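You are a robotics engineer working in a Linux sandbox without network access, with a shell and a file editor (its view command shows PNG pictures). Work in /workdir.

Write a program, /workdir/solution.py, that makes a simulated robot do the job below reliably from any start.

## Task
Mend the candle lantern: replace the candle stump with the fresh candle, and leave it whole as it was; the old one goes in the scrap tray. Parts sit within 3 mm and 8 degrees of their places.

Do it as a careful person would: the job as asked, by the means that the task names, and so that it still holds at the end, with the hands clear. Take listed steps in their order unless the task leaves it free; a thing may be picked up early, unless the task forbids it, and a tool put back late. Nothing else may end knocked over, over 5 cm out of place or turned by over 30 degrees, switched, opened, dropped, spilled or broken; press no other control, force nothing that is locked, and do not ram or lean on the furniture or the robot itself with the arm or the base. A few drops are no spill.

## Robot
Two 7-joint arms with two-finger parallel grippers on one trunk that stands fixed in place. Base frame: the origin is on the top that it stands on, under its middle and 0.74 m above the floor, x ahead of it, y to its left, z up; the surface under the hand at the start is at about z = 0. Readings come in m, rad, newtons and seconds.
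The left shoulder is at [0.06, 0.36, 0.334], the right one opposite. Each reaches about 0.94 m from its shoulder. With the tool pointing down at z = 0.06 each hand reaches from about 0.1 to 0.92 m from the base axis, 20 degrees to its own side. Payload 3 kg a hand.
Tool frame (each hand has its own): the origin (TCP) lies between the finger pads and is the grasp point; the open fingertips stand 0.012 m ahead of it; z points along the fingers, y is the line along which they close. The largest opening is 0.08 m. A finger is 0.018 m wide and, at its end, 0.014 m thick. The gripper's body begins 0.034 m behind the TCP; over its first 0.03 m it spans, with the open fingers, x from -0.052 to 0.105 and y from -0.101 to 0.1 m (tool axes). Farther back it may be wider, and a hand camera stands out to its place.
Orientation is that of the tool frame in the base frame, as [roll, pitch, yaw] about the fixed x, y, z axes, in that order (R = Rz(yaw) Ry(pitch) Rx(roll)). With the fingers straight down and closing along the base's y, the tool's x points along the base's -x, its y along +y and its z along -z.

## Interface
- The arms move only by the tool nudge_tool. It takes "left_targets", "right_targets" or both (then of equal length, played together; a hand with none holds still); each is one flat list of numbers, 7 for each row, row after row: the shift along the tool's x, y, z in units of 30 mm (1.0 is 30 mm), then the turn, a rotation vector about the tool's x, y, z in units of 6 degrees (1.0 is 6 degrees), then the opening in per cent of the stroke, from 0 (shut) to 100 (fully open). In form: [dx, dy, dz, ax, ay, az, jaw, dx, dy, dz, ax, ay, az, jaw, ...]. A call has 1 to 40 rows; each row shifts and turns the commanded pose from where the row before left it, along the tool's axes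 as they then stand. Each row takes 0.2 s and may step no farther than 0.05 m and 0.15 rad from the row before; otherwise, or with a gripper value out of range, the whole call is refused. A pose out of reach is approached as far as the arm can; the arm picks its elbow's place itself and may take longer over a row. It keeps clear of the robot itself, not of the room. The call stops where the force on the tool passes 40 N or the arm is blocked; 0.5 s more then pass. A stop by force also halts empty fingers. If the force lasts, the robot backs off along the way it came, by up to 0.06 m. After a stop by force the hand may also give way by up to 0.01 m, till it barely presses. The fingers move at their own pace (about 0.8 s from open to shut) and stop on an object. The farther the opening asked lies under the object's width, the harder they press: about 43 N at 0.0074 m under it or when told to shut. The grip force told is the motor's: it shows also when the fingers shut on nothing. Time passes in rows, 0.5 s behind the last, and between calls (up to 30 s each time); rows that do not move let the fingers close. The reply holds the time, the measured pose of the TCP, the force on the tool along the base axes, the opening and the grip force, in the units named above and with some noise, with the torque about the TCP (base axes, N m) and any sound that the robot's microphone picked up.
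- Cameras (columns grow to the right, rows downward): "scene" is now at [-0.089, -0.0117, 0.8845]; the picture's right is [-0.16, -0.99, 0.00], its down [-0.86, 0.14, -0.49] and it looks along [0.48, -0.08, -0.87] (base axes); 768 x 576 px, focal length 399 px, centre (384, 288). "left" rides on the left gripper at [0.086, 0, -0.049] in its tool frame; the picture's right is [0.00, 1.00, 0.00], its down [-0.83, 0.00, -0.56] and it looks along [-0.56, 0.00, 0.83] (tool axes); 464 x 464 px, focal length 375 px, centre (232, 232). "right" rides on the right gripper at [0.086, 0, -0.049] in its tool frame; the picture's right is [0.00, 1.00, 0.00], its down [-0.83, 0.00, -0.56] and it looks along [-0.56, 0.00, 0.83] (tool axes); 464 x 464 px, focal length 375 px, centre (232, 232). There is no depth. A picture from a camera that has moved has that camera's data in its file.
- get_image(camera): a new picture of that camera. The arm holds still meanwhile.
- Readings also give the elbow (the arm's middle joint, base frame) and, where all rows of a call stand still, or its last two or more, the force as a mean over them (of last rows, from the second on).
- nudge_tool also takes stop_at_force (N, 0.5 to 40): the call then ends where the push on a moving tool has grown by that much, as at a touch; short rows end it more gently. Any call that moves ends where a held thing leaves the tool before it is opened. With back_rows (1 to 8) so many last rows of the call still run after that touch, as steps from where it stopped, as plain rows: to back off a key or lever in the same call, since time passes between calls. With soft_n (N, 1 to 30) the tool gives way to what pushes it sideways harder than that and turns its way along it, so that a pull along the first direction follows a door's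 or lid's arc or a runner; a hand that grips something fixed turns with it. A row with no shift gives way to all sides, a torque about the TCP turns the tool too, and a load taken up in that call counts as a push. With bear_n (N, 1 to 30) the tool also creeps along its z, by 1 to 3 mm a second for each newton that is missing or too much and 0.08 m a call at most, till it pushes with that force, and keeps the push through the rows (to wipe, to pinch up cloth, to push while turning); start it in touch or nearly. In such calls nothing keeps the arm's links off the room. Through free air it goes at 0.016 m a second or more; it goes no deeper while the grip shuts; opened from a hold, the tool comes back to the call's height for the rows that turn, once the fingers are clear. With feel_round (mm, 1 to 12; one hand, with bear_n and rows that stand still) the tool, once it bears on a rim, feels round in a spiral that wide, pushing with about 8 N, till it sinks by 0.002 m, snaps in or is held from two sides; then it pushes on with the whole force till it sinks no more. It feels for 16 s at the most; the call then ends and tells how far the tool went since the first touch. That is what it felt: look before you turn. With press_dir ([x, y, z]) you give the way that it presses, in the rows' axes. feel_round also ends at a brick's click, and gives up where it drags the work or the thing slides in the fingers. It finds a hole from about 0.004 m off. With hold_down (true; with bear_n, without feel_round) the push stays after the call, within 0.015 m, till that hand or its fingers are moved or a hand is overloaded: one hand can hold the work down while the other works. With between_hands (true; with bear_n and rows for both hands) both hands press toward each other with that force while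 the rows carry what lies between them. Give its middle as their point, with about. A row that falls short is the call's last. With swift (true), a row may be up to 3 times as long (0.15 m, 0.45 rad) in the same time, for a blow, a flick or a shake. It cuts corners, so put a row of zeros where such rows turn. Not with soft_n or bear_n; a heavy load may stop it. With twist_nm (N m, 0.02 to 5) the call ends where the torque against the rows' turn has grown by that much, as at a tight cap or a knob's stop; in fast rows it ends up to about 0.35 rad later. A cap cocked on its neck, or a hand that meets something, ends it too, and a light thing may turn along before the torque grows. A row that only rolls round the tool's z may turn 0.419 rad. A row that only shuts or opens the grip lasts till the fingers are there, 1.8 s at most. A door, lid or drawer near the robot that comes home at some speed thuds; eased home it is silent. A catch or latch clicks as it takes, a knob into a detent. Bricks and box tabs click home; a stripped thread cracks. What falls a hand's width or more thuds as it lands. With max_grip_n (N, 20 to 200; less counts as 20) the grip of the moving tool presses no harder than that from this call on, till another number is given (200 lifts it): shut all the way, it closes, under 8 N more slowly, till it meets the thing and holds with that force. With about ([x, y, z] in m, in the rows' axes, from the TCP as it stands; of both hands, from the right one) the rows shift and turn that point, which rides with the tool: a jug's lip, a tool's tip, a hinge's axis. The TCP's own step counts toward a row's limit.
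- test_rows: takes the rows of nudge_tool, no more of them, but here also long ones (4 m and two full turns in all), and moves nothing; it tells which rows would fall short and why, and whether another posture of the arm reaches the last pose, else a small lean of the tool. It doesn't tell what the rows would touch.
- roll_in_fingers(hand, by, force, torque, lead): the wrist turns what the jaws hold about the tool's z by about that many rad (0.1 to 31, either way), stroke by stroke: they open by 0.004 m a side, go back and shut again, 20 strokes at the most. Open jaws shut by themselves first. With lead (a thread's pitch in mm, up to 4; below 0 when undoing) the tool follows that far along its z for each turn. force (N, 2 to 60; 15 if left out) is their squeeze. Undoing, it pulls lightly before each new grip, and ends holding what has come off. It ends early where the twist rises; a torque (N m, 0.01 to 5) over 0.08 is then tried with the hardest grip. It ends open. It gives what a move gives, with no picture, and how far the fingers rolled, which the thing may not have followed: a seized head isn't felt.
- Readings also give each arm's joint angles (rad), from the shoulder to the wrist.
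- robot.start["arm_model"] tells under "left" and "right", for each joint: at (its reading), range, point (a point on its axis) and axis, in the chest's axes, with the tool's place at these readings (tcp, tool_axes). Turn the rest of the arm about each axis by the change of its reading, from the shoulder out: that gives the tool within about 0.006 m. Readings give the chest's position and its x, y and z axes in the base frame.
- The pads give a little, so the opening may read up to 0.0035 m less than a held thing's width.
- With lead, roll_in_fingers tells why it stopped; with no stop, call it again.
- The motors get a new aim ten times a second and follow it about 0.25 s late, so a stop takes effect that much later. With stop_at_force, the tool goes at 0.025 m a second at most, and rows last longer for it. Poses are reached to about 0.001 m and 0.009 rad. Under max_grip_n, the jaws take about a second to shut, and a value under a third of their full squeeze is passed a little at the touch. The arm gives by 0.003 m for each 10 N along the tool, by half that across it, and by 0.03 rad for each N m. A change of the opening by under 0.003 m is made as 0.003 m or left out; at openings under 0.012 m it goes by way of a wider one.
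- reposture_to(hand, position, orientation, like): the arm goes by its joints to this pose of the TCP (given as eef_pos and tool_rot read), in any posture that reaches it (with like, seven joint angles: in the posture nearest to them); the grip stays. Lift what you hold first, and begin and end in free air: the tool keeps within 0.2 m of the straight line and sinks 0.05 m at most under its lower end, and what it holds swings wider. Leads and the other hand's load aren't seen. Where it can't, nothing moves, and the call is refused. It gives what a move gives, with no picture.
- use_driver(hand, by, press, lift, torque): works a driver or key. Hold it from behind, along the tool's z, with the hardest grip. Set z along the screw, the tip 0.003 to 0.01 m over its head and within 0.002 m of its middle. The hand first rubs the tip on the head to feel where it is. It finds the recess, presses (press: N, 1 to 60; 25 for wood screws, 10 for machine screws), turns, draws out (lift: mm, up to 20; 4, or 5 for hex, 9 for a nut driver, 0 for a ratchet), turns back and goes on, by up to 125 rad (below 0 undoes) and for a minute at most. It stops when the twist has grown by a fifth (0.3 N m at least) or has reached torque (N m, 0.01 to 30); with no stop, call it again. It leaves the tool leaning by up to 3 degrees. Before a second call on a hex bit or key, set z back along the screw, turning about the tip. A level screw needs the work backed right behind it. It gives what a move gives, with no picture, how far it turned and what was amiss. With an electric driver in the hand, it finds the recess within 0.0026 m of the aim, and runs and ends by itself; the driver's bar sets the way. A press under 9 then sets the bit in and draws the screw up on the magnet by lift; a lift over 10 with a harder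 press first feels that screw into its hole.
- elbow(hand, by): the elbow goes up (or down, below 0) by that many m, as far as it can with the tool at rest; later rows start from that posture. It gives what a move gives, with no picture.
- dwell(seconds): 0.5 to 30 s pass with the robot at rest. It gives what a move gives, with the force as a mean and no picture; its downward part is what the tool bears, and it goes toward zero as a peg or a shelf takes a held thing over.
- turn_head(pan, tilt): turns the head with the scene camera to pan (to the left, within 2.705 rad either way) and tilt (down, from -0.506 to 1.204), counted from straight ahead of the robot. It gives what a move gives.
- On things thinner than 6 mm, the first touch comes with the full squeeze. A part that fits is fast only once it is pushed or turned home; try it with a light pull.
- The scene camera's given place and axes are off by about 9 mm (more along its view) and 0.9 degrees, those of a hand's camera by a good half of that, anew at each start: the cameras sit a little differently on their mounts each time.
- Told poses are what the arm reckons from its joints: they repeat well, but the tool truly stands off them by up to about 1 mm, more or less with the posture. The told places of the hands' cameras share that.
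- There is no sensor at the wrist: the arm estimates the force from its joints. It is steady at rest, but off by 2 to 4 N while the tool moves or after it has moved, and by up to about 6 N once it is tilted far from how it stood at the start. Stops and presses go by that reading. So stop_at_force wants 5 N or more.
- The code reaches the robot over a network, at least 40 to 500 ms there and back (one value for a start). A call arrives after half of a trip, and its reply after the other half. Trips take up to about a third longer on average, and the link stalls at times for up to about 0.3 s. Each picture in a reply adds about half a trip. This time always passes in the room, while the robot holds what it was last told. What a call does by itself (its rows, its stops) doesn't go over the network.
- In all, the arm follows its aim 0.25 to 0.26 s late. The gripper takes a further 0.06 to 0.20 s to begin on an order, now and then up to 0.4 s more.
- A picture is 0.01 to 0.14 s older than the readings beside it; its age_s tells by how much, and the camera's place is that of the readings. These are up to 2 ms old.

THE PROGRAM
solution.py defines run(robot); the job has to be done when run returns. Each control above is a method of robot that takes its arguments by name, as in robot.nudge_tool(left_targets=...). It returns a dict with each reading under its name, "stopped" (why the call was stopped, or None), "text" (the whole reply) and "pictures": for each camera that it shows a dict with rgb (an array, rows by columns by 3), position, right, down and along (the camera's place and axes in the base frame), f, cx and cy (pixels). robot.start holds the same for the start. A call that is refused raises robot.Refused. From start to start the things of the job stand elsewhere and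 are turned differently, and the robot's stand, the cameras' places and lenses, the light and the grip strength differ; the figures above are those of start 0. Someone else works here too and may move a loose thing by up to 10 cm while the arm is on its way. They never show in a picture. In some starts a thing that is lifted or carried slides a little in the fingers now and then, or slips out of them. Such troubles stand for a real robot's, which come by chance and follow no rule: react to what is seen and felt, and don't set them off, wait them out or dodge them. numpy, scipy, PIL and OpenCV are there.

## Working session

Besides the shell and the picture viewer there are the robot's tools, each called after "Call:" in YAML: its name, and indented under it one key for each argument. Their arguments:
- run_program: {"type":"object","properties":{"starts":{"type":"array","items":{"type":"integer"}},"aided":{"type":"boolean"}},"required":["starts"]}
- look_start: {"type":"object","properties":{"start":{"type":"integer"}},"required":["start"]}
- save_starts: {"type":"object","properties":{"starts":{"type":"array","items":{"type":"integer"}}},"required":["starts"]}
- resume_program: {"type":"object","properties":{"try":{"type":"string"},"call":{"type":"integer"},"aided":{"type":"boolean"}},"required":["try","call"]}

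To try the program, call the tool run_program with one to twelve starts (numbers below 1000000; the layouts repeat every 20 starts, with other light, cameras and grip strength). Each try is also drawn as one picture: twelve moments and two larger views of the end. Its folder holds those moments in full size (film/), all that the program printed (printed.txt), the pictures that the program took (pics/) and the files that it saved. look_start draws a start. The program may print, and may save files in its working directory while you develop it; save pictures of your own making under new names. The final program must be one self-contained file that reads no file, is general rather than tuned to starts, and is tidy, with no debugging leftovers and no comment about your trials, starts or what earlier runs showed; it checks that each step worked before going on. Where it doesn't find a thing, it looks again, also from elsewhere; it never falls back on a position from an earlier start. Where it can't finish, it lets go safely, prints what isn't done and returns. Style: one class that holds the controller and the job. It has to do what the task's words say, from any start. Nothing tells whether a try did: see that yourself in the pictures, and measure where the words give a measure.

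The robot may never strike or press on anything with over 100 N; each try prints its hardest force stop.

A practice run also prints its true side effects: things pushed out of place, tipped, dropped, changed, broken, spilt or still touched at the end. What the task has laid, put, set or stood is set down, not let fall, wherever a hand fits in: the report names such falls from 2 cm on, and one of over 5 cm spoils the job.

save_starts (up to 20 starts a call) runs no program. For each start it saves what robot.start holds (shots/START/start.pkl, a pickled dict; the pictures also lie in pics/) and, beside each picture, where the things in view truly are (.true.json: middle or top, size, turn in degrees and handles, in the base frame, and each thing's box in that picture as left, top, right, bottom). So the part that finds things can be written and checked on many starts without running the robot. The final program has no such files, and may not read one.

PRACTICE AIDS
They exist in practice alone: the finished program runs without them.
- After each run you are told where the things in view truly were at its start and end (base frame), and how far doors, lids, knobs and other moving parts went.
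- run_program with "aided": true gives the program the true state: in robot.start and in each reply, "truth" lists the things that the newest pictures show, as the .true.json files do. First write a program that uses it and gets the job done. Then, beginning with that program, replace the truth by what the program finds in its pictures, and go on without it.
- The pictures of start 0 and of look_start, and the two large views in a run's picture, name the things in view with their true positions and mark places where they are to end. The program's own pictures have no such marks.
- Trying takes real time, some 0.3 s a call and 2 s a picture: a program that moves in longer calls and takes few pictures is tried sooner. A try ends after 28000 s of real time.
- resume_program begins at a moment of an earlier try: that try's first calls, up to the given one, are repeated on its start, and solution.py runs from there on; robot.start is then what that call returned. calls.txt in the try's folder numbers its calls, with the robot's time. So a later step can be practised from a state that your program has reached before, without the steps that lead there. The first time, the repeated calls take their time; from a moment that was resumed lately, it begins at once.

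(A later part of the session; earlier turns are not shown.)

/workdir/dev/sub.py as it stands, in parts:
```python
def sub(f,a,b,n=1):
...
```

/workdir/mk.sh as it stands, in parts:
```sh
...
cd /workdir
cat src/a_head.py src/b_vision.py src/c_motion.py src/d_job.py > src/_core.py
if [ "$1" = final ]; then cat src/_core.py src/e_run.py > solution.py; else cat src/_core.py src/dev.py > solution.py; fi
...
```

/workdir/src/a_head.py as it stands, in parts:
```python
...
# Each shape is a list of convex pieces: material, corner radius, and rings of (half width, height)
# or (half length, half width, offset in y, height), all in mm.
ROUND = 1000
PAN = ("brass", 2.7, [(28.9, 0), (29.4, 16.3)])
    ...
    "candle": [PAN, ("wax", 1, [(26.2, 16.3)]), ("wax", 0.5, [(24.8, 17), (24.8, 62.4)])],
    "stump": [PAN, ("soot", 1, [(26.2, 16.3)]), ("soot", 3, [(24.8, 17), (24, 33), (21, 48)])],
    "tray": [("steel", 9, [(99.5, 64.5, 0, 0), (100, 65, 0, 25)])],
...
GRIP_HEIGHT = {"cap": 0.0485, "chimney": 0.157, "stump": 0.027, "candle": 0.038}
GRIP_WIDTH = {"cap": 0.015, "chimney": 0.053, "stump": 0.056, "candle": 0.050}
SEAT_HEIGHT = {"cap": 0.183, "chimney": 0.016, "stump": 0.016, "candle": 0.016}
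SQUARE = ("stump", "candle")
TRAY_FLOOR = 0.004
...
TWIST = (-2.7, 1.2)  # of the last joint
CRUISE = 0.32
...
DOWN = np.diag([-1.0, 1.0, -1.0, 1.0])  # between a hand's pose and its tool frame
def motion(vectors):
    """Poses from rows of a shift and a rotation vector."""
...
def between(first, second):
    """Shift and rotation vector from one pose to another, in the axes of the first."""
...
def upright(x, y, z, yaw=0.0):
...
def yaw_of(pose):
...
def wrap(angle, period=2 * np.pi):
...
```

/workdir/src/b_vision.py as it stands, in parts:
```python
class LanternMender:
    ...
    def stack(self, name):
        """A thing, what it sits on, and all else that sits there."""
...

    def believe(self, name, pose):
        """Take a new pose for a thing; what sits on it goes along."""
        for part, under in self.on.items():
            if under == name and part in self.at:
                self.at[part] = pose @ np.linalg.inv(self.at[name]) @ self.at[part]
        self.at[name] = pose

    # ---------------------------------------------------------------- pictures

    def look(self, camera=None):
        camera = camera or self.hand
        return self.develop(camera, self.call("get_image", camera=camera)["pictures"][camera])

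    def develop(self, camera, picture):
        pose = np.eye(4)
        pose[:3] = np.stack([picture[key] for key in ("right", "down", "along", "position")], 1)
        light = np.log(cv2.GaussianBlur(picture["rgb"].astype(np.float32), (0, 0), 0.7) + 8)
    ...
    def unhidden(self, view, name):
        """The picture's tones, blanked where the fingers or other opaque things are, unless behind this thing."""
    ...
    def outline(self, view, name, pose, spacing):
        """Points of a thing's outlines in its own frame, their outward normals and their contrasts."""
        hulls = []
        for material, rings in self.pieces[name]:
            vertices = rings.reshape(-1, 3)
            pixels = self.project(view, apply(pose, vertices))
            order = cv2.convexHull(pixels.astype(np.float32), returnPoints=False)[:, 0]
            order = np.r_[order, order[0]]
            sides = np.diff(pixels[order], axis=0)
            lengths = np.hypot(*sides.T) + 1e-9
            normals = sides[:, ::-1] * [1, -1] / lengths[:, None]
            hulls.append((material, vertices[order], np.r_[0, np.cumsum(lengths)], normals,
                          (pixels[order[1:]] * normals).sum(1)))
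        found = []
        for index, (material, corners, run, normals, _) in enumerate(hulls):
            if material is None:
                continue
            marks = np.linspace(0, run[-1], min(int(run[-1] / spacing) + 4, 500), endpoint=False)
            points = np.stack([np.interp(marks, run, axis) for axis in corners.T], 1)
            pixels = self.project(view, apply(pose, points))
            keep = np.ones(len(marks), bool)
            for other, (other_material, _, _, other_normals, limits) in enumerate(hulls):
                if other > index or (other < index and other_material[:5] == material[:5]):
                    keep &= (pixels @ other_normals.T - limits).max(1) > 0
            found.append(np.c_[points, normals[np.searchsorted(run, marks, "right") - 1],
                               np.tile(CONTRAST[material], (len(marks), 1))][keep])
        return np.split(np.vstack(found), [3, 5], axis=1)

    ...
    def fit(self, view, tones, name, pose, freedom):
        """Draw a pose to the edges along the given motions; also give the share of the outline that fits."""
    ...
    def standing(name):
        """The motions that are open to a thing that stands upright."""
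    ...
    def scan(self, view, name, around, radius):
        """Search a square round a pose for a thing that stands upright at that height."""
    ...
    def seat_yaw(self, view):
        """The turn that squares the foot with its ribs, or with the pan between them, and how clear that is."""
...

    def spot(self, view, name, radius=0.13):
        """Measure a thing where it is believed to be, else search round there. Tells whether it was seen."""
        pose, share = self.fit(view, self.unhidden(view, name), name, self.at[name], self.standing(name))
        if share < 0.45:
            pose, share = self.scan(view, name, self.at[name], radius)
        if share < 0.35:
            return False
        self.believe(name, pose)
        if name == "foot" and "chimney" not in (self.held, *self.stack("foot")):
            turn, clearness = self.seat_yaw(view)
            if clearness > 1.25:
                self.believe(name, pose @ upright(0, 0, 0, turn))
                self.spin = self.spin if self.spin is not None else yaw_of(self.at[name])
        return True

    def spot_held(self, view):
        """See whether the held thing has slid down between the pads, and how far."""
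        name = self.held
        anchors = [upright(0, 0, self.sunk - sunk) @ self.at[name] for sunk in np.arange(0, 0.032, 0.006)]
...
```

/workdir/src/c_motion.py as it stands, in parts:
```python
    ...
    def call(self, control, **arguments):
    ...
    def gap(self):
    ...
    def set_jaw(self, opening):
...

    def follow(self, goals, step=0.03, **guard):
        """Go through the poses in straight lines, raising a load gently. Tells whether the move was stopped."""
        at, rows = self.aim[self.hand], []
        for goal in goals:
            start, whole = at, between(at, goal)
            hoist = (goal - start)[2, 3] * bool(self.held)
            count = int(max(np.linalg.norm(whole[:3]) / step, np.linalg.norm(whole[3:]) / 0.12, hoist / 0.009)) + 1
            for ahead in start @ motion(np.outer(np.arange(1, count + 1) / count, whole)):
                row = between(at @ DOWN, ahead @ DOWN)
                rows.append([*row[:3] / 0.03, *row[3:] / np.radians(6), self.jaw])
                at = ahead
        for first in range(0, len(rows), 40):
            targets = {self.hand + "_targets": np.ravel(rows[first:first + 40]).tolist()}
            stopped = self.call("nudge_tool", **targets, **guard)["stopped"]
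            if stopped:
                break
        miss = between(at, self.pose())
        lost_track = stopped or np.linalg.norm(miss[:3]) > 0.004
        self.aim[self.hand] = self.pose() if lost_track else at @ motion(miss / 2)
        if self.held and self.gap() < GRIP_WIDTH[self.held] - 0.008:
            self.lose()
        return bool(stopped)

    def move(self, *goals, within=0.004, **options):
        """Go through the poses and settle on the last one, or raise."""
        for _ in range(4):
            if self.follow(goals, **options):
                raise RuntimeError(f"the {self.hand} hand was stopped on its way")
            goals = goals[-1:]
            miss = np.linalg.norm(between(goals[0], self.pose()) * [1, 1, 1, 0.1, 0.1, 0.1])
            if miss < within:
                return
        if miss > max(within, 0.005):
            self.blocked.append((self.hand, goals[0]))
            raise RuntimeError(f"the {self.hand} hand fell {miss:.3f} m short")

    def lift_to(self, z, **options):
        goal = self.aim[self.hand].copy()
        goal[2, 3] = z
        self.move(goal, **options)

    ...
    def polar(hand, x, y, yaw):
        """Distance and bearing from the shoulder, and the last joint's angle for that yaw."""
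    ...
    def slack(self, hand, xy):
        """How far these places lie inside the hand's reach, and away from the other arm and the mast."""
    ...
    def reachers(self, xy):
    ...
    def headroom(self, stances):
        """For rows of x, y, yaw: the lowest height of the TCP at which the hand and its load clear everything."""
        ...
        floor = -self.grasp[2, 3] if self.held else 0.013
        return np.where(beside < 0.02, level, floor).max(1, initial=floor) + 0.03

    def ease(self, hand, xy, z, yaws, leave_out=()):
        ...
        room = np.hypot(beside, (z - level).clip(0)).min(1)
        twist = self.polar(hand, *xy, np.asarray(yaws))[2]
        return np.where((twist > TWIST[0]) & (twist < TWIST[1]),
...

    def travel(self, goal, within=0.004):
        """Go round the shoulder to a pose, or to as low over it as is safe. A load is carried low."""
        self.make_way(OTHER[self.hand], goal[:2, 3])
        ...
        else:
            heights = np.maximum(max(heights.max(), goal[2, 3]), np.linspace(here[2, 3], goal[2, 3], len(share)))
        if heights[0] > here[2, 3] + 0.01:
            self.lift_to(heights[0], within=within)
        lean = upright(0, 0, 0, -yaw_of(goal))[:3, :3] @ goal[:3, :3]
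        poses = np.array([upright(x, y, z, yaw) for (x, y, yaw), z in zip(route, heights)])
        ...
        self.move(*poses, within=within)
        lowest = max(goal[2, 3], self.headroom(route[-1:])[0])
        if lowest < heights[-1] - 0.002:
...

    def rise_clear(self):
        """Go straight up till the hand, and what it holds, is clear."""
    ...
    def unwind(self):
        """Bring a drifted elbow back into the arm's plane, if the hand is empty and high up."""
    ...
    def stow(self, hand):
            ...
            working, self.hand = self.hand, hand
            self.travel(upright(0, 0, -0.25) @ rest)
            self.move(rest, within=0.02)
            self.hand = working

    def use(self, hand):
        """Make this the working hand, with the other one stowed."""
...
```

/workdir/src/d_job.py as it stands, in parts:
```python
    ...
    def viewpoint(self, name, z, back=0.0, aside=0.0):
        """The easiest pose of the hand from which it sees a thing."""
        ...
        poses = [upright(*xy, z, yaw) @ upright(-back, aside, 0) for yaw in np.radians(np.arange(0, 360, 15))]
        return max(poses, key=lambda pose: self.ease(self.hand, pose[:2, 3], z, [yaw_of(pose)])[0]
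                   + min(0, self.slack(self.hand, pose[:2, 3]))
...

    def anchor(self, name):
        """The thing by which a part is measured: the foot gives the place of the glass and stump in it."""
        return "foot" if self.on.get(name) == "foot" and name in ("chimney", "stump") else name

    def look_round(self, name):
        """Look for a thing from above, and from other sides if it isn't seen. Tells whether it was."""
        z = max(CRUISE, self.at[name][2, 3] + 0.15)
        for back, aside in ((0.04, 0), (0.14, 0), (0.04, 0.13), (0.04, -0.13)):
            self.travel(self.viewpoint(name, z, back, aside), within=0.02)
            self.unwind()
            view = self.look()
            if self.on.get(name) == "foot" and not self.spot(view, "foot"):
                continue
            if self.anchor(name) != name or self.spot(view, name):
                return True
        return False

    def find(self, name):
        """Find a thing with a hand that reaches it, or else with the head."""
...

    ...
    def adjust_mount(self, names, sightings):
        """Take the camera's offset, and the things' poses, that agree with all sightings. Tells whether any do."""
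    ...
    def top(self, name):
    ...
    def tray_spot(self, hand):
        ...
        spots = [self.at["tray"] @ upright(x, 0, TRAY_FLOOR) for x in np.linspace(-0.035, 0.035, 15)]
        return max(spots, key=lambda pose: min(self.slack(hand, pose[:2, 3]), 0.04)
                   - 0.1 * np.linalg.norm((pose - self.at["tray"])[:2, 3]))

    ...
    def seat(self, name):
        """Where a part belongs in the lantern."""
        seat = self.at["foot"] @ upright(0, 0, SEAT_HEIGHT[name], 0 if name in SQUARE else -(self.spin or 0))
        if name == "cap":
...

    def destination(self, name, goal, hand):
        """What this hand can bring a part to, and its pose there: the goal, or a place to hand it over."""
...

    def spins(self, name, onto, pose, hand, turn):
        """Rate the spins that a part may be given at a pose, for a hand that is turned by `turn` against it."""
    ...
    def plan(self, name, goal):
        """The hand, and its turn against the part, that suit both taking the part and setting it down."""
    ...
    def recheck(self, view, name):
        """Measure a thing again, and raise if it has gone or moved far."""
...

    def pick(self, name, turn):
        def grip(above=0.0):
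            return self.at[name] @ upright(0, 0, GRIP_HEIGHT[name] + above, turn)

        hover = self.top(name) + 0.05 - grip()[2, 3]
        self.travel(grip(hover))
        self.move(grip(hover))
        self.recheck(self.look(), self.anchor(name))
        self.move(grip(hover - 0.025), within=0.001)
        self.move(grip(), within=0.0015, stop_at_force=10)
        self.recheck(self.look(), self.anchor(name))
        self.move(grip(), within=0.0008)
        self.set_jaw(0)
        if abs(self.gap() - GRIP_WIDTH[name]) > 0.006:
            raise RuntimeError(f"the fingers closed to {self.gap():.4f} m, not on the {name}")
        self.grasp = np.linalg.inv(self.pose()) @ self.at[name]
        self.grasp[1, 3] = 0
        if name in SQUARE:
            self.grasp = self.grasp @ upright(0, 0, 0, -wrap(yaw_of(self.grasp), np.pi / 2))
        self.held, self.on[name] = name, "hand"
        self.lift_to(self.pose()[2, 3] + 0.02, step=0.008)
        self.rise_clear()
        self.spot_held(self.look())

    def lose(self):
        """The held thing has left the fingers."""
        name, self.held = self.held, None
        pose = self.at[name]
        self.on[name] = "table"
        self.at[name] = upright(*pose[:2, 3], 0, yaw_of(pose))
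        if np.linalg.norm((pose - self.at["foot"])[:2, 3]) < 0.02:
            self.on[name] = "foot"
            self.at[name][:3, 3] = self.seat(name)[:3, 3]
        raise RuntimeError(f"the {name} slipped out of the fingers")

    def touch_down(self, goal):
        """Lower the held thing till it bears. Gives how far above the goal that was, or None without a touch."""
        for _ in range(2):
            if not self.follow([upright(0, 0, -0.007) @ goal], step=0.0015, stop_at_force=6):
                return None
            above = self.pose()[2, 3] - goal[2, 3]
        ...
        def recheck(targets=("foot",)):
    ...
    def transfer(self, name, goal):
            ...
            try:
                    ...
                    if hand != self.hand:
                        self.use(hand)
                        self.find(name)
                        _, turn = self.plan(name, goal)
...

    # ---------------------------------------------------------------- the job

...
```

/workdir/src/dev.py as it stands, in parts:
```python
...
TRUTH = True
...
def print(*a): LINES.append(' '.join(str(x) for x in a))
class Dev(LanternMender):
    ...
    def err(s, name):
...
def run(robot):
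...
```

```bash
cd /workdir; cat src/dev.py; cat dev/ev.sh dev/sub.py dev/lg.py
```

```text
import pickle, time, traceback
np.set_printoptions(precision=1, suppress=True, linewidth=200)
NM = {'foot': 'lantern foot', 'candle': 'fresh candle', 'tray': 'scrap tray', 'leaflet': 'leaflet', 'cap': 'smoke cap', 'chimney': 'glass chimney', 'stump': 'candle stump'}
HH = {'foot': .0125, 'candle': .032, 'leaflet': .133, 'cap': .026, 'chimney': .0875, 'stump': .029, 'tray': .004}
TRUTH = True
LINES = []
def print(*a): LINES.append(' '.join(str(x) for x in a))
class Dev(LanternMender):
    def __init__(s, robot):
        s.log = []; s.last = {}; s.truth = {}; s.n = 0; s.t0 = time.time()
        super().__init__(robot)
    def call(s, control, **a):
        r = super().call(control, **a); s.n += 1
        if r.get('stopped') and 'as much as was asked' not in r['stopped']: print(f'   [{s.n}] t={s.reading["time"]} STOP', r['stopped'][:90], 'z', s.pose()[2, 3].round(4), 'gap', s.gap())
        for k in r:
            if control != 'get_image' and ('leant' in k or 'reach' in k or 'heard' in k or 'sound' in k or 'micro' in k): print(f'   [{s.n}] NOTE', k, r[k])
        for t in r.get('truth') or []:
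            for k, n in NM.items():
                if t['name'] == n and 'centre' in t:
                    c = np.array(t['centre']); held = k == s.held
                    if held: c = apply(np.linalg.inv(s.pose()), c); t = dict(t, tilt=round(abs(t['tilt'] - np.degrees(np.arccos(min(1, s.pose()[2, 2]))))))
                    now = (held, c, t['yaw'] - np.degrees(yaw_of(s.pose())) * held, t['tilt'])
                    old = s.last.get(k)
                    if old and old[0] == held and (np.linalg.norm(old[1] - c) > 0.0022 or abs(wrap(now[2] - old[2], 360)) > 2.5 or abs(old[3] - now[3]) > 2):
                        print(f'   [{s.n}] !!! TRUE', 'SLIDE' if held else 'MOVE', k, old[1] * 1000, '->', c * 1000, 'yaw', round(wrap(now[2] - old[2], 360)), 'tilt', old[3], now[3], 'hand', s.pose()[:3, 3] * 1000, 'gap', s.gap())
                    s.last[k] = now
        if control == 'get_image':
            s.truth = {k: t for t in r.get('truth') or [] for k, n in NM.items() if t['name'] == n}
            cam = a['camera']; p = {k: v for k, v in r['pictures'][cam].items() if k != 'rgb'}
            import sys
            f = sys._getframe(); st = []
            while f: st.append(f.f_code.co_name); f = f.f_back
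            s.log.append(dict(n=s.n, cam=cam, pic=p, truth=s.truth, at=dict(s.at), on=dict(s.on), held=s.held, grasp=s.grasp.copy(), mount=dict(s.mount), hand=s.hand,
                              reading={k: v for k, v in s.reading.items() if k not in ('pictures', 'truth', 'arm_model')}, where=[w for w in st[2:7] if w not in ('transfer', 'mend', 'run')][:2]))
        return r
    def err(s, name):
        t = s.truth.get(name)
        if not t: return ''
        c = apply(s.at[name], np.array([0, 0, HH[name]]))
        tilt = np.degrees(np.arccos(min(1, s.at[name][2, 2])))
        return f"err {(c - t.get('centre', t.get('top'))) * 1000} yaw {np.degrees(wrap(yaw_of(s.at[name]) - np.radians(t['yaw']), np.pi / 2)):.1f} tilt {tilt:.1f}/{t.get('tilt')}"
    def fit(s, *a):
        r = super().fit(*a); s.shares = getattr(s, 'shares', []) + [round(float(r[1]), 2)]; return r
    def spot(s, view, name, *a):
        s.shares = []; ok = super().spot(view, name, *a)
        print(f'   [{s.n}] {s.log[-1]["where"]} spot {name} {ok} {s.shares}', s.err(name), f'z={s.pose()[2,3]:.3f}'); return ok
    def spot_held(s, view):
        s.shares = []; g = s.grasp; r = super().spot_held(view)
        print(f'   [{s.n}] held {s.held} {s.shares} d={(s.grasp - g)[:3, 3] * 1000}', s.err(s.held), 'gap', s.gap()); return r
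    def adjust_mount(s, names, sg):
        try: super().adjust_mount(names, sg)
        finally: print('   mount', s.hand, between(np.eye(4), s.mount[s.hand]) * 1000, 'worst', getattr(s, 'worst', None), [s.err(n) for n in names])
    def survey(s):
        super().survey(); print('   survey', {n: (s.at[n][:2, 3] * 1000, s.err(n)) for n in ('foot', 'candle', 'tray', 'leaflet') if n in s.at}, len(s.bare))
    def transfer(s, name, goal):
        print(f'== {name} -> {goal} call {s.n} t={s.reading["time"]} real {time.time() - s.t0:.0f}'); super().transfer(name, goal)
    def pick(s, name, turn):
        super().pick(name, turn); print(f'   [{s.n}] picked', 'SLID' * bool(abs(s.grasp[2, 3] + GRIP_HEIGHT[name]) > 0.003), name, s.hand, 'gap', s.gap(), s.grasp[:3, 3] * 1000, 'q', np.array(s.reading[s.hand + '_joint angles']))
    def touch_down(s, goal):
        r = super().touch_down(goal); print(f'   [{s.n}] touch', None if r is None else round(r * 1000, 1), 'at', goal[:3, 3] * 1000, 'xy off', (s.pose() - goal)[:2, 3] * 1000); return r
class Truthful(Dev):
    def true_pose(s, name):
        t = s.truth.get(name)
        if not t: return None
        c = t.get('top', t.get('centre'))
        if (t.get('tilt') or 0) > 25:
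            print('TOPPLED', name, t); s.look(); s.look('scene'); raise KeyboardInterrupt
        return upright(c[0], c[1], s.at[name][2, 3], np.radians(t['yaw']))
    def spot(s, view, name, *a):
        p = s.true_pose(name)
        if p is None: print('   not in truth', name); return False
        if name == 'foot': s.spin = s.spin if s.spin is not None else yaw_of(s.at[name])
        if name in ('cap', 'chimney'): p = upright(*p[:3, 3], yaw_of(s.at[name]))
        s.believe(name, p); return True
    def spot_held(s, view):
        t = s.truth.get(s.held)
        if not t: return
        c = apply(np.linalg.inv(s.pose()), np.array(t['centre']))
        g = upright(c[0], 0, c[2] - HH[s.held], yaw_of(s.grasp))
        if t['tilt'] > 2 and abs(c[2]) > 0.015: g = motion([0, 0, 0, 0, np.sign(c[0] * c[2]) * np.radians(t['tilt']), 0]) @ upright(0, 0, -np.hypot(c[0], c[2]) - HH[s.held], yaw_of(s.grasp)) if abs(s.pose()[2, 2]) > 0.9995 else s.grasp
        s.grasp = g; s.at[s.held] = s.pose() @ g
    def scan(s, view, name, around, radius):
        p = s.true_pose(name) if view['camera'] != 'scene' else None
        return (p, 1) if p is not None else super().scan(view, name, around, radius)
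    def fit(s, view, tones, name, pose, fr):
        return (pose, 1) if view['camera'] != 'scene' else super().fit(view, tones, name, pose, fr)
    def adjust_mount(s, names, sg): s.calibrated.add(s.hand)
def run(robot):
    d = (Truthful if TRUTH else Dev)(robot)
    try: d.mend()
    except BaseException: print(traceback.format_exc())
    finally:
        print('END calls', d.n, 'pics', len(d.log), 't', d.reading['time'], 'real', round(time.time() - d.t0))
        open('dev.txt', 'w').write('\n'.join(LINES) + '\n')
        pickle.dump(d.log, open('log.pkl', 'wb'))
#!/bin/sh
# events of a run, repeats folded
for d in /workdir/runs/$1_start*; do echo "#### $d"; grep -v -E "survey|\] \[.*spot|picked  |\] touch -?[01]\.|^== |\] held |whole again|mount " $d/dev.txt | sed 's/hand out of reach, approached as far as the arm can//; s/(1 is at the shoulder)//; s/the commanded pose.* z / z /' | cut -c1-${2:-175} | awk '{k=$0; gsub(/[0-9.]+/,"",k); if (c[k]++<2 || $0 ~ /TRUE|touch|slipped/) print}' | head -${3:-30}; done
def sub(f,a,b,n=1):
    f='/workdir/src/'+f; s=open(f).read(); assert s.count(a)==n,(f,a,s.count(a)); open(f,'w').write(s.replace(a,b))

def between(f,a,b,new):
    f='/workdir/src/'+f; s=open(f).read(); i=s.index(a); j=s.index(b,i) if b else len(s); open(f,'w').write(s[:i]+new+s[j:])
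import sys,glob,pickle,cv2,numpy as np,os
sys.path.insert(0,'/workdir/dev')
from mont import mont
exec(open('/workdir/src/_core.py').read())
np.set_printoptions(precision=2, suppress=True, linewidth=200)
NM = {'foot': 'lantern foot', 'candle': 'fresh candle', 'tray': 'scrap tray', 'leaflet': 'leaflet', 'cap': 'smoke cap', 'chimney': 'glass chimney', 'stump': 'candle stump'}
HH = {'foot': .0125, 'candle': .032, 'leaflet': .133, 'cap': .026, 'chimney': .0875, 'stump': .029, 'tray': .004}
def rdir(r): return r if os.path.isdir(str(r)) else glob.glob(f'/workdir/runs/{int(r):03d}_*')[0]
def load(r):
    d=rdir(r); L=pickle.load(open(d+'/log.pkl','rb'))
    fs=[f for f in sorted(glob.glob(d+'/pics/*.png')) if not os.path.basename(f).startswith('000')]
    for e,f in zip(L,fs): e['file']=f; e['run']=os.path.basename(d)
    return L
def rgb(e): return cv2.imread(e['file'])[...,::-1].copy()
class R: pass
_m=None
def restore(e):
    global _m
    if _m is None:
        r=R(); r.start=e['reading']; _m=LanternMender(r)
    m=_m; m.reading=e['reading']; m.at=dict(e['at']); m.on=dict(e['on']); m.held=e['held']; m.grasp=e['grasp'].copy(); m.mount=dict(e['mount']); m.hand=e['hand']
    p=dict(e['pic']); p['rgb']=rgb(e)
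    return m,m.develop(e['cam'],p)
def draw(im,m,v,name,pose,col=(255,0,0)):
    pts,n,c=m.outline(v,name,pose,4)
    for u in m.project(v,apply(pose,pts)):
        if (u>=0).all() and u[0]<im.shape[1]-1 and u[1]<im.shape[0]-1: im[int(u[1]+.5),int(u[0]+.5)]=col
if __name__=='__main__':
    L=load(sys.argv[1]); a=int(sys.argv[2]) if len(sys.argv)>2 else 0; b=int(sys.argv[3]) if len(sys.argv)>3 else 9999
    L=[e for e in L if a<=e['n']<=b and (e['cam']!='scene' or a==b)]
    k=0.75 if len(L)>8 else 1
    mont([cv2.resize(rgb(e),None,fx=k,fy=k,interpolation=cv2.INTER_AREA) for e in L],min(len(L),5 if k<1 else 4),'/tmp/m.png',[f"{e['n']} {e['where'][0]}" for e in L])
```

```bash
cd /workdir; sed -n 66,100p src/d_job.py; ls runs; cat dev/ov.py
```

```text
        self.use(self.hand if self.hand in hands else hands[0])
        if self.hand not in self.calibrated:
            self.calibrate(name)
        if not self.look_round(name):
            self.spot(self.overview(), self.anchor(name), 0.4)
            raise RuntimeError(f"the {name} isn't where it was")

    def survey_poses(self, name):
        """Poses from which the working hand sees a thing: from high up, then from all round."""
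        yield self.viewpoint(name, CRUISE + 0.04, back=0.07)
        xy = self.at[name][:2, 3]
        z = max(self.top(part) for part in self.stack(name)) + (0.2 if name == "tray" else 0.065)
        yaws = self.polar(self.hand, *xy, 0)[1] + SIDE[self.hand] * np.linspace(TWIST[0] + 0.2, TWIST[1] - 0.2, 15)
        ease = self.ease(self.hand, xy, z, yaws)
        yaws = yaws[ease >= min(0.02, np.median(ease))]
        middle = yaws[len(yaws) // 2]
        for yaw, back, aside in ((middle, 0.07, 0), (yaws[0], 0.01, 0), (middle, 0.01, 0.04),
                                 (middle, 0.01, -0.04), (yaws[-1], 0.01, 0)):
            pose = upright(*xy, z, yaw) @ upright(-back, aside, 0)
            if self.slack(self.hand, pose[:2, 3]) > min(0, self.slack(self.hand, xy)) - 0.03:
                yield pose

    def calibrate(self, wanted):
        """Work out how the working hand's camera sits on its mount, from several views of a clear-cut thing."""
        name = next((name for name in ("foot", "candle", "cap", "tray") if self.stack(name)[0] == name
                     and self.slack(self.hand, self.at[name][:2, 3]) > 0), self.stack(wanted)[0])
        names = [name] + ["cap"] * (self.on["cap"] == name)
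        before, sightings = self.at[name], []
        self.mount[self.hand] = np.eye(4)
        for stance in self.survey_poses(name):
            self.travel(stance, within=0.02)
            self.unwind()
            view = self.look()
            for part in names:
                pose, _ = self.scan(view, part, self.at[part], 0.03 if sightings else 0.13)
002_start0
003_start0
004_start0
005_start0
006_start15
007_start15
008_start15
009_start0
009_start4
010_start0
010_start1
010_start2
010_start3
010_start5
010_start6
011_start0
011_start1
011_start10
011_start2
011_start3
011_start5
011_start6
011_start7
011_start8
011_start9
012_start5
013_start11
013_start12
013_start13
013_start14
013_start15
013_start16
013_start17
013_start18
013_start19
013_start25
013_start45
013_start5
import sys; sys.path.insert(0,'/workdir/dev')
from ds import *
def ov(e,names,k=2,pose=None,true=True):
    m,v=true_view(e) if true else restore(e)
    im=cv2.resize(rgb(e),None,fx=k,fy=k,interpolation=cv2.INTER_CUBIC)
    for n in names:
        p=m.at[n] if pose is None else pose
        pts,nn,c=m.outline(v,n,p,6)
        for u in (m.project(v,apply(p,pts))+.5)*k-.5:
            if (u>=0).all() and u[0]<im.shape[1]-1 and u[1]<im.shape[0]-1: cv2.circle(im,(int(u[0]*16+.5),int(u[1]*16+.5)),14,(255,0,0),-1,cv2.LINE_AA,4)
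    return im
if __name__=='__main__':
    L=load(sys.argv[1]); ims=[]
    for a in sys.argv[2:]:
        n,names=a.split(':'); e=[e for e in L if e['n']==int(n)][0]; ims.append(ov(e,names.split(',')))
    mont(ims,2,'/tmp/m.png',sys.argv[2:])
```

```bash
cd /workdir; grep -h -E "NOTE|STOP" runs/01[1-3]*/dev.txt | sed 's/\[[0-9]*\]//; s/[0-9.]\+/N/g' | cut -c1-170 | sort | uniq -c | sort -rn | head -20
cat > /tmp/e1.py <<'EOF'
import sys; sys.path.insert(0,'/workdir/dev')
from sub import *
# head
sub('a_head.py','''    "stump": [PAN, ("soot", 1, [(26.2, 16.3)]), ("soot", 3, [(24.8, 17), (24, 33), (21, 48)])],''',
'''    "stump": [("", 3, [(22, 17), (22, 58)]), PAN, ("soot", 1, [(26.2, 16.3)]),
              ("soot", 3, [(24.8, 17), (24, 33), (21, 48)])],''')
s=open('/workdir/src/a_head.py').read().replace('(None, ','("", ')
s=s.replace('# or (half length, half width, offset in y, height), all in mm.','# or (half length, half width, offset in y, height), all in mm. A piece of no material only takes up room.')
open('/workdir/src/a_head.py','w').write(s)
sub('b_vision.py','if material is None:','if not material:')
between('b_vision.py','    def spot(self','    def spot_held','''    def spot(self, view, name, radius=0.13):
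        """Measure a thing where it is believed to be, else search round there. Tells whether it was seen."""
        pose, share = self.fit(view, self.unhidden(view, name), name, self.at[name], self.standing(name))
        if share < 0.6:
            elsewhere, rival = self.scan(view, name, self.at[name], radius)
            if rival > share + 0.08:
                pose, share = elsewhere, rival
        if share < (0.28 if name == "stump" else 0.38):
            return False
        self.believe(name, pose)
        if name == "foot" and not {self.held, *self.stack(name)} & {"chimney", *self.handled - {self.held}}:
            turn, clearness = self.seat_yaw(view)
            if clearness > 2:
                self.believe(name, pose @ upright(0, 0, 0, turn))
                self.spin = self.spin if self.spin is not None else yaw_of(self.at[name])
        return True

''')
# motion
between('c_motion.py','    def follow(','    def lift_to','''    def follow(self, goals, step=0.03, **guard):
        """Go through the poses in straight lines, raising a load gently. Tells whether the move was stopped."""
        path, rows = [self.aim[self.hand]], []
        for goal in goals:
            start, whole = path[-1], between(path[-1], goal)
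            hoist = (goal - start)[2, 3] * bool(self.held)
            count = int(max(np.linalg.norm(whole[:3]) / step, np.linalg.norm(whole[3:]) / 0.12, hoist / 0.009)) + 1
            path.extend(start @ motion(np.outer(np.arange(1, count + 1) / count, whole)))
        for behind, ahead in zip(path, path[1:]):
            row = between(behind @ DOWN, ahead @ DOWN)
            rows.append([*row[:3] / 0.03, *row[3:] / np.radians(6), self.jaw])
        for first in range(0, len(rows), 40):
            targets = {self.hand + "_targets": np.ravel(rows[first:first + 40]).tolist()}
            stopped = self.call("nudge_tool", **targets, **guard)["stopped"]
            end = path[min(first + 40, len(rows))]
            miss = between(end, self.pose())
            if stopped or np.linalg.norm(miss[:3]) > 0.02:
                break
        lost_track = stopped or np.linalg.norm(miss[:3]) > 0.004
        self.aim[self.hand] = self.pose() if lost_track else end @ motion(miss / 2)
        if self.held and stopped:
            self.call("dwell", seconds=0.5)
        if self.held and self.gap() < GRIP_WIDTH[self.held] - 0.008:
            name, self.held = self.held, None
            self.settle(name)
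            raise RuntimeError(f"the {name} slipped out of the fingers")
        return bool(stopped)

    def move(self, *goals, within=0.004, **options):
        """Go through the poses and settle on the last one, or raise."""
        for _ in range(4):
            if self.follow(goals, **options):
                raise RuntimeError(f"the {self.hand} hand was stopped on its way")
            goals = goals[-1:]
            miss = np.linalg.norm(between(goals[0], self.pose()) * [1, 1, 1, 0.1, 0.1, 0.1])
            if miss < within or miss > 0.03:
                break
        if miss > max(within, 0.005):
            self.blocked.append((self.hand, goals[0]))
            raise RuntimeError(f"the {self.hand} hand fell {miss:.3f} m short")

''')
sub('c_motion.py','''        return np.where(beside < 0.02, level, floor).max(1, initial=floor) + 0.03''',
'''        return np.where(beside < 0.025, level, floor).max(1, initial=floor) + (0.025 if self.held else 0.035)''')
between('c_motion.py','        twist = self.polar(hand, *xy, np.asarray(yaws))[2]','    def travel','''        twist = self.polar(hand, *xy, yaws)[2]
        ease = np.minimum(room, 0.03 + 0.2 * room.clip(0, 0.08)) - 0.002 * np.abs(twist - np.mean(TWIST))
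        for blocked_hand, pose in self.blocked:
            if blocked_hand == hand and np.linalg.norm(pose[:2, 3] - xy) < 0.04:
                ease[np.abs(wrap(yaws - yaw_of(pose))) < 0.6] *= 0.3
        return np.where((twist > TWIST[0]) & (twist < TWIST[1]), ease, -1)

''')
sub('c_motion.py','np.maximum(max(heights.max(), goal[2, 3]), np.linspace','np.maximum(heights.max(), np.linspace')
between('c_motion.py','        lean = upright','        lowest = ','''        self.move(*(upright(x, y, z, yaw) for (x, y, yaw), z in zip(route, heights)), within=within)
''')
sub('c_motion.py','''            self.travel(upright(0, 0, -0.25) @ rest)
            self.move(rest, within=0.02)''','''            self.travel(upright(0, 0, -0.25) @ rest, within=0.05)
            self.move(rest, within=0.05)''')
sub('b_vision.py','''    # ---------------------------------------------------------------- pictures
''','''    def settle(self, name):
        """Take a part that is out of the fingers to stand upright on whatever lies under it."""
        pose = self.at[name]
        if np.linalg.norm((pose - self.at["foot"])[:2, 3]) < (0.025 if name == "cap" else 0.05):
            self.on[name], z = "foot", SEAT_HEIGHT[name]
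        elif (np.abs(between(self.at["tray"], pose)[:2]) < (0.077, 0.042)).all():
            self.on[name], z = "tray", TRAY_FLOOR
        else:
            self.on[name], z = "table", 0
        self.at[name] = upright(*pose[:2, 3], z, yaw_of(pose))

    # ---------------------------------------------------------------- pictures
''')
# job
sub('d_job.py','[yaw_of(pose)])[0]','np.array([yaw_of(pose)]))[0]')
between('d_job.py','    def anchor(','    def find(','''    def anchor(self, name):
        """The thing by which a part is measured: the foot gives the place of the untouched glass and stump."""
        return "foot" if name in {"chimney", "stump"} - self.handled else name

    def look_round(self, name):
        """Look for a thing from above, and from other sides if it isn't seen. Tells whether it was."""
        z = max(CRUISE, self.at[name][2, 3] + 0.15)
        for back, aside in ((0.06, 0), (0.15, 0), (0.06, 0.13), (0.06, -0.13)):
            self.travel(self.viewpoint(name, z, back, aside), within=0.1)
            self.unwind()
            view = self.look()
            if all(self.spot(view, thing) for thing in dict.fromkeys((self.stack(name)[0], self.anchor(name)))):
                if name in self.handled:
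                    self.settle(name)
                return True
        return False

''')
sub('d_job.py','''        return max(spots, key=lambda pose: min(self.slack(hand, pose[:2, 3]), 0.04)
                   - 0.1 * np.linalg.norm((pose - self.at["tray"])[:2, 3]))''','''        best = max(spots, key=lambda pose: min(self.slack(hand, pose[:2, 3]), 0.04)
                   - 0.1 * np.linalg.norm((pose - self.at["tray"])[:2, 3]))
        return upright(*best[:3, 3])''')
between('d_job.py','''        seat = self.at["foot"] @''','    def destination','''        return self.at["foot"] @ upright(0, 0, SEAT_HEIGHT[name], 0 if name in SQUARE else -(self.spin or 0))

''')
between('d_job.py','    def pick(','    # ---------------------------------------------------------------- the job','''    def pick(self, name, turn):
        def grip(above=0.0):
            return self.at[name] @ upright(0, 0, GRIP_HEIGHT[name] + above, turn)

        hover = self.top(name) + 0.05 - grip()[2, 3]
        self.travel(grip(hover))
        self.move(grip(hover))
        self.recheck(self.look(), self.anchor(name))
        self.move(grip(hover - 0.025), within=0.001)
        self.move(grip(), within=0.0015, stop_at_force=14)
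        self.recheck(self.look(), self.anchor(name))
        self.move(grip(), within=0.0008)
        self.set_jaw(0)
        self.handled.add(name)
        if abs(self.gap() - GRIP_WIDTH[name]) > 0.006:
            raise RuntimeError(f"the fingers closed to {self.gap():.4f} m, not on the {name}")
        self.grasp = np.linalg.inv(self.pose()) @ self.at[name]
        self.grasp[1, 3] = 0
        if name in SQUARE:
            self.grasp = self.grasp @ upright(0, 0, 0, -wrap(yaw_of(self.grasp), np.pi / 2))
        self.held, self.on[name], self.sunk = name, "hand", 0.0
        self.lift_to(self.pose()[2, 3] + 0.02, step=0.008)
        self.rise_clear()
        self.spot_held(self.look())

    def fetch(self, name, goal, doubtful):
        """Take a part up with the hand that suits it, after a look at where it is to go if that is in doubt."""
        hand, turn = self.plan(name, goal)
        doubtful = doubtful and self.destination(name, goal, hand)[0] != "table"
        if hand != self.hand or doubtful:
            self.use(hand)
            for thing in [goal] * doubtful + [name]:
                self.find(thing, hand)
            hand, turn = self.plan(name, goal)
        if hand != self.hand:
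            raise RuntimeError(f"the {name} needs the other hand")
        self.pick(name, turn)

    def hand_at(self, pose, above=0.0, aside=(0, 0)):
        """The pose of the hand that brings the held part to a pose, or over it."""
        return upright(*aside, above) @ pose @ np.linalg.inv(self.grasp)

    def touch_down(self, goal):
        """Lower the hand till its load bears. Gives how far above the goal that was."""
        for force in (8, 14):
            touched = self.follow([upright(0, 0, -self.sunk - 0.014) @ goal], step=0.0015, stop_at_force=force)
            above = (self.pose() - goal)[2, 3]
            if not touched or above < 0.002:
                break
        return above

    def insert(self, spin):
        """Fit the held part into the lantern. Tells whether it sank to the depth of its seat."""
        def line_up(aside):
            view = self.look()
            self.spot_held(view)
            self.recheck(view, "foot")
            goal = self.hand_at(self.seat(self.held) @ spin, 0, aside)
            self.move(upright(0, 0, max((self.pose() - goal)[2, 3], 0.016)) @ goal, within=0.0006)
            return goal

        goal = line_up((0, 0))
        self.move(upright(0, 0, 0.018) @ goal, step=0.005, within=0.002, stop_at_force=14)
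        for aside in ((0, 0), (0, 0), (0.002, 0), (-0.002, 0), (0, 0.002), (0, -0.002)):
            goal = line_up(aside)
            above = self.touch_down(goal)
            if -0.005 < above < 0.002 or -0.005 < above + self.sunk < 0.002:
                return True
            self.lift_to(goal[2, 3] + max(above, 0) + 0.018)
        return False

    def place(self, goal):
        """Set the held part down at the goal, or on the table if it doesn't go there."""
        name = self.held
        onto, target = self.destination(name, goal, self.hand)
        spin, ease = self.spins(name, onto, target, self.hand, -yaw_of(self.grasp))
        if ease <= 0 and onto != "table":
            return self.place("table")
        spin = upright(0, 0, 0, spin)
        self.travel(self.hand_at(target @ spin, 0.02))
        if onto != "foot":
            self.spot_held(self.look())
            if self.touch_down(self.hand_at(target @ spin)) > (0.012 if onto == "tray" else 0.032):
                raise RuntimeError(f"the {name} came to rest too high")
        elif not self.insert(spin):
            print(f"The {name} doesn't sink into its seat; taking a new grip.")
            self.rise_clear()
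            return self.place("table")
        self.held = None
        self.settle(name)
        self.set_jaw(GRIP_WIDTH[name] + 0.016)
        self.lift_to(max(self.top(name) + 0.02, self.pose()[2, 3]), step=0.015)
        self.jaw = 100.0
        self.lift_to(self.top(name) + 0.07)

    def is_set(self, name, goal):
        """Whether a part was seen where it should be. The glass is the hardest to measure."""
        if self.on[name] != goal or goal != "foot":
            return self.on[name] == goal
        miss = between(self.seat(name), self.at[name])
        askew = abs(wrap(miss[5], np.pi / 2)) * (name in SQUARE)
        return np.hypot(*miss[:2]) < (0.007 if name == "chimney" else 0.004) and askew < 0.12

    def back_off(self):
        """Go straight up to where the hand, and what it holds, is clear."""
        if not self.held:
            self.set_jaw(0.08)
        self.rise_clear()

    def transfer(self, name, goal):
        """Bring a part to the table, the tray or the foot, and see that it is there."""
        placed, troubles = False, 0
        for _ in range(14):
            try:
                if troubles:
                    self.back_off()
                if not self.held:
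                    self.find(name)
                    if (placed or goal == "tray") and self.is_set(name, goal):
                        return
                    placed = False
                    self.fetch(name, goal, goal == "tray" or troubles > 0)
                    troubles = 0
                self.place(goal if troubles < 2 else "table")
                placed = True
            except RuntimeError as trouble:
                print(f"Bringing the {name} to the {goal}: {trouble}.")
                troubles += 1
        raise RuntimeError(f"couldn't bring the {name} to the {goal}")

''')
between('d_job.py','    def find(','        if self.hand not in self.calibrated','''    def find(self, name, hand=None):
        """Find a thing with a hand that reaches it, or else with the head."""
        hands = self.reachers(self.at[name][:2, 3])
        self.use(hand or (self.hand if self.hand in hands else hands[0]))
''')
sub('d_job.py','''            self.use(hand)
            for thing in''','''            for thing in''')
# dev
sub('dev.py','TRUTH = True','TRUTH = False')
sub('dev.py','''        try: super().adjust_mount(names, sg)
        finally: print('   mount', s.hand, between(np.eye(4), s.mount[s.hand]) * 1000, 'worst', getattr(s, 'worst', None), [s.err(n) for n in names])''',
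'''        ok = super().adjust_mount(names, sg)
        print('   mount', ok, s.hand, between(np.eye(4), s.mount[s.hand]) * 1000, [s.err(n) for n in names]); return ok''')
between('dev.py','class Truthful','def run(','')
sub('dev.py','(Truthful if TRUTH else Dev)(robot)','Dev(robot)')
sub('dev.py','''print(f'   [{s.n}] touch', None if r is None else round(r * 1000, 1),''','''print(f'   [{s.n}] touch', round(r * 1000, 1), s.held, s.err(s.held),''')
EOF
python3 /tmp/e1.py && ./mk.sh && python3 -m pyflakes solution.py 2>/dev/null | head
```

```text
    116     NOTE left hand out of reach, approached as far as the arm can row N (row N: joint N at its end (N is at the shoulder); short by N m and N rad)
     49     NOTE left hand out of reach, approached as far as the arm can row N (row N: the arm would meet the other arm; short by N m and N rad)
      8     NOTE right hand out of reach, approached as far as the arm can row N (row N: the arm would meet the robot's body; short by N m and N rad)
      8     NOTE left hand out of reach, approached as far as the arm can row N (row N: the arm would meet the robot's body; short by N m and N rad)
      5     NOTE left hand out of reach, approached as far as the arm can row N (row N: the arm is stretched; short by N m and N rad)
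      4     t=N STOP stopped in row N (left hand): the held thing left the tool; the commanded pose is now the z N gap N
      2     t=N STOP stopped in row N (left hand): the held thing left the tool; the commanded pose is now the  z N gap N
      1     t=N STOP stopped in row N (right hand): the held thing left the tool; the commanded pose is now the z N gap N
      1     NOTE heard thud
1012 solution.py
```

Call:
run_program:
  starts: [100,101,102,103,104,105]
  aided: true

```text
start 100: the program ran to its end; ended at 518 s after 249 calls; force stops 0; side effects: none; picture: runs/014_start100/film.png
truly, at the start (base frame, m): lantern foot middle [0.251, 0.001, 0.013], turned -43.0 degrees; fresh candle middle [0.362, 0.239, 0.032], turned 156.0 degrees; glass chimney middle [0.251, 0.001, 0.104], turned -43.0 degrees; smoke cap middle [0.251, 0.001, 0.209], turned -43.0 degrees; candle stump middle [0.251, 0.001, 0.045], turned -43.0 degrees; scrap tray top [0.31, -0.36, 0.004], turned -90.0 degrees; leaflet middle [0.604, 0.012, 0.133], turned -72.0 degrees; scrap tray middle [0.31, -0.36, 0.013], turned -90.0 degrees
truly, at the end (base frame, m): lantern foot middle [0.251, 0.001, 0.013], turned -43.0 degrees; fresh candle middle [0.25, 0.001, 0.048], turned 47.0 degrees; glass chimney middle [0.251, 0.002, 0.104], turned -43.0 degrees; smoke cap middle [0.251, -0.135, 0.026], turned -41.0 degrees; candle stump middle [0.31, -0.335, 0.033], turned -60.0 degrees; scrap tray top [0.31, -0.36, 0.004], turned -90.0 degrees

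start 101: the program ran to its end; ended at 770 s after 505 calls; force stops 0; side effects: none; picture: runs/014_start101/film.png
truly, at the start (base frame, m): lantern foot middle [0.349, -0.02, 0.013], turned -151.0 degrees; fresh candle middle [0.194, 0.221, 0.032], turned -85.0 degrees; glass chimney middle [0.349, -0.02, 0.104], turned -151.0 degrees; smoke cap middle [0.349, -0.02, 0.209], turned -151.0 degrees; candle stump middle [0.349, -0.02, 0.045], turned -151.0 degrees; scrap tray top [0.26, -0.31, 0.004], turned -90.0 degrees; leaflet middle [0.583, -0.129, 0.133], turned -84.0 degrees
truly, at the end (base frame, m): lantern foot middle [0.349, -0.02, 0.013], turned -151.0 degrees; fresh candle middle [0.348, -0.02, 0.048], turned -151.0 degrees; glass chimney middle [0.516, 0.205, 0.088], turned -152.0 degrees; smoke cap middle [0.354, 0.164, 0.026], turned -152.0 degrees; candle stump middle [0.263, -0.275, 0.033], turned 134.0 degrees; scrap tray top [0.26, -0.31, 0.004], turned -90.0 degrees

start 102: the program ran to its end; ended at 304 s after 195 calls; force stops 0; side effects: none; picture: runs/014_start102/film.png
truly, at the start (base frame, m): lantern foot middle [0.394, 0.107, 0.013], turned -97.0 degrees; fresh candle middle [0.22, 0.229, 0.032], turned 24.0 degrees; glass chimney middle [0.394, 0.107, 0.104], turned -97.0 degrees; smoke cap middle [0.394, 0.107, 0.209], turned -97.0 degrees; candle stump middle [0.394, 0.107, 0.045], turned -97.0 degrees; scrap tray top [0.31, -0.21, 0.004], turned -90.0 degrees; leaflet middle [0.615, 0.141, 0.133], turned -89.0 degrees
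truly, at the end (base frame, m): lantern foot middle [0.394, 0.107, 0.013], turned -97.0 degrees; fresh candle middle [0.394, 0.107, 0.048], turned -7.0 degrees; glass chimney middle [0.395, 0.107, 0.104], turned -97.0 degrees; smoke cap middle [0.394, 0.107, 0.209], turned -93.0 degrees; candle stump middle [0.319, -0.158, 0.033], turned -132.0 degrees; scrap tray top [0.31, -0.21, 0.004], turned -90.0 degrees; leaflet middle [0.615, 0.141, 0.133], turned -89.0 degrees

start 103: the program ran to its end; ended at 469 s after 257 calls; force stops 1, the hardest at 53 N; side effects: none; picture: runs/014_start103/film.png
truly, at the start (base frame, m): lantern foot middle [0.211, 0.102, 0.013], turned -108.0 degrees; fresh candle middle [0.34, 0.306, 0.032], turned -11.0 degrees; glass chimney middle [0.211, 0.102, 0.104], turned -108.0 degrees; smoke cap middle [0.211, 0.102, 0.209], turned -108.0 degrees; candle stump middle [0.211, 0.102, 0.045], turned -108.0 degrees; scrap tray top [0.26, -0.26, 0.004], turned -90.0 degrees; leaflet middle [0.57, 0.099, 0.133], turned -93.0 degrees
truly, at the end (base frame, m): lantern foot middle [0.211, 0.102, 0.013], turned -108.0 degrees; fresh candle middle [0.211, 0.103, 0.048], turned 72.0 degrees; glass chimney middle [0.209, 0.101, 0.104], turned -108.0 degrees; smoke cap middle [0.209, 0.102, 0.209], turned -108.0 degrees; candle stump middle [0.261, -0.259, 0.033], turned -77.0 degrees; scrap tray top [0.26, -0.26, 0.004], turned -90.0 degrees

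start 104: the program ran to its end; ended at 689 s after 375 calls; force stops 0; side effects: none; picture: runs/014_start104/film.png
truly, at the start (base frame, m): lantern foot middle [0.37, -0.111, 0.013], turned -42.0 degrees; fresh candle middle [0.337, 0.09, 0.032], turned 134.0 degrees; glass chimney middle [0.37, -0.111, 0.104], turned -42.0 degrees; smoke cap middle [0.37, -0.111, 0.209], turned -42.0 degrees; candle stump middle [0.37, -0.111, 0.045], turned -42.0 degrees; scrap tray top [0.31, -0.41, 0.004], turned -90.0 degrees; leaflet middle [0.617, 0.0, 0.133], turned -100.0 degrees
truly, at the end (base frame, m): lantern foot middle [0.371, -0.111, 0.013], turned -42.0 degrees; fresh candle middle [0.371, -0.11, 0.048], turned -132.0 degrees; glass chimney middle [0.371, -0.111, 0.104], turned -42.0 degrees; smoke cap middle [0.371, -0.11, 0.209], turned -42.0 degrees; candle stump middle [0.312, -0.373, 0.033], turned -136.0 degrees; scrap tray top [0.31, -0.41, 0.004], turned -90.0 degrees; leaflet middle [0.617, 0.0, 0.133], turned -100.0 degrees

start 105: the program ran to its end; ended at 768 s after 457 calls; force stops 0; side effects: none; picture: runs/014_start105/film.png
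truly, at the start (base frame, m): lantern foot middle [0.288, 0.037, 0.013], turned -98.0 degrees; fresh candle middle [0.268, 0.263, 0.032], turned -138.0 degrees; glass chimney middle [0.288, 0.037, 0.104], turned -98.0 degrees; smoke cap middle [0.288, 0.037, 0.209], turned -98.0 degrees; candle stump middle [0.288, 0.037, 0.045], turned -98.0 degrees; scrap tray top [0.26, -0.26, 0.004], turned -90.0 degrees; leaflet middle [0.575, -0.046, 0.133], turned -93.0 degrees
truly, at the end (base frame, m): fresh candle middle [0.085, 0.157, 0.032], turned -83.0 degrees; candle stump middle [0.259, -0.259, 0.033], turned -165.0 degrees; scrap tray top [0.26, -0.261, 0.004], turned -90.0 degrees
```

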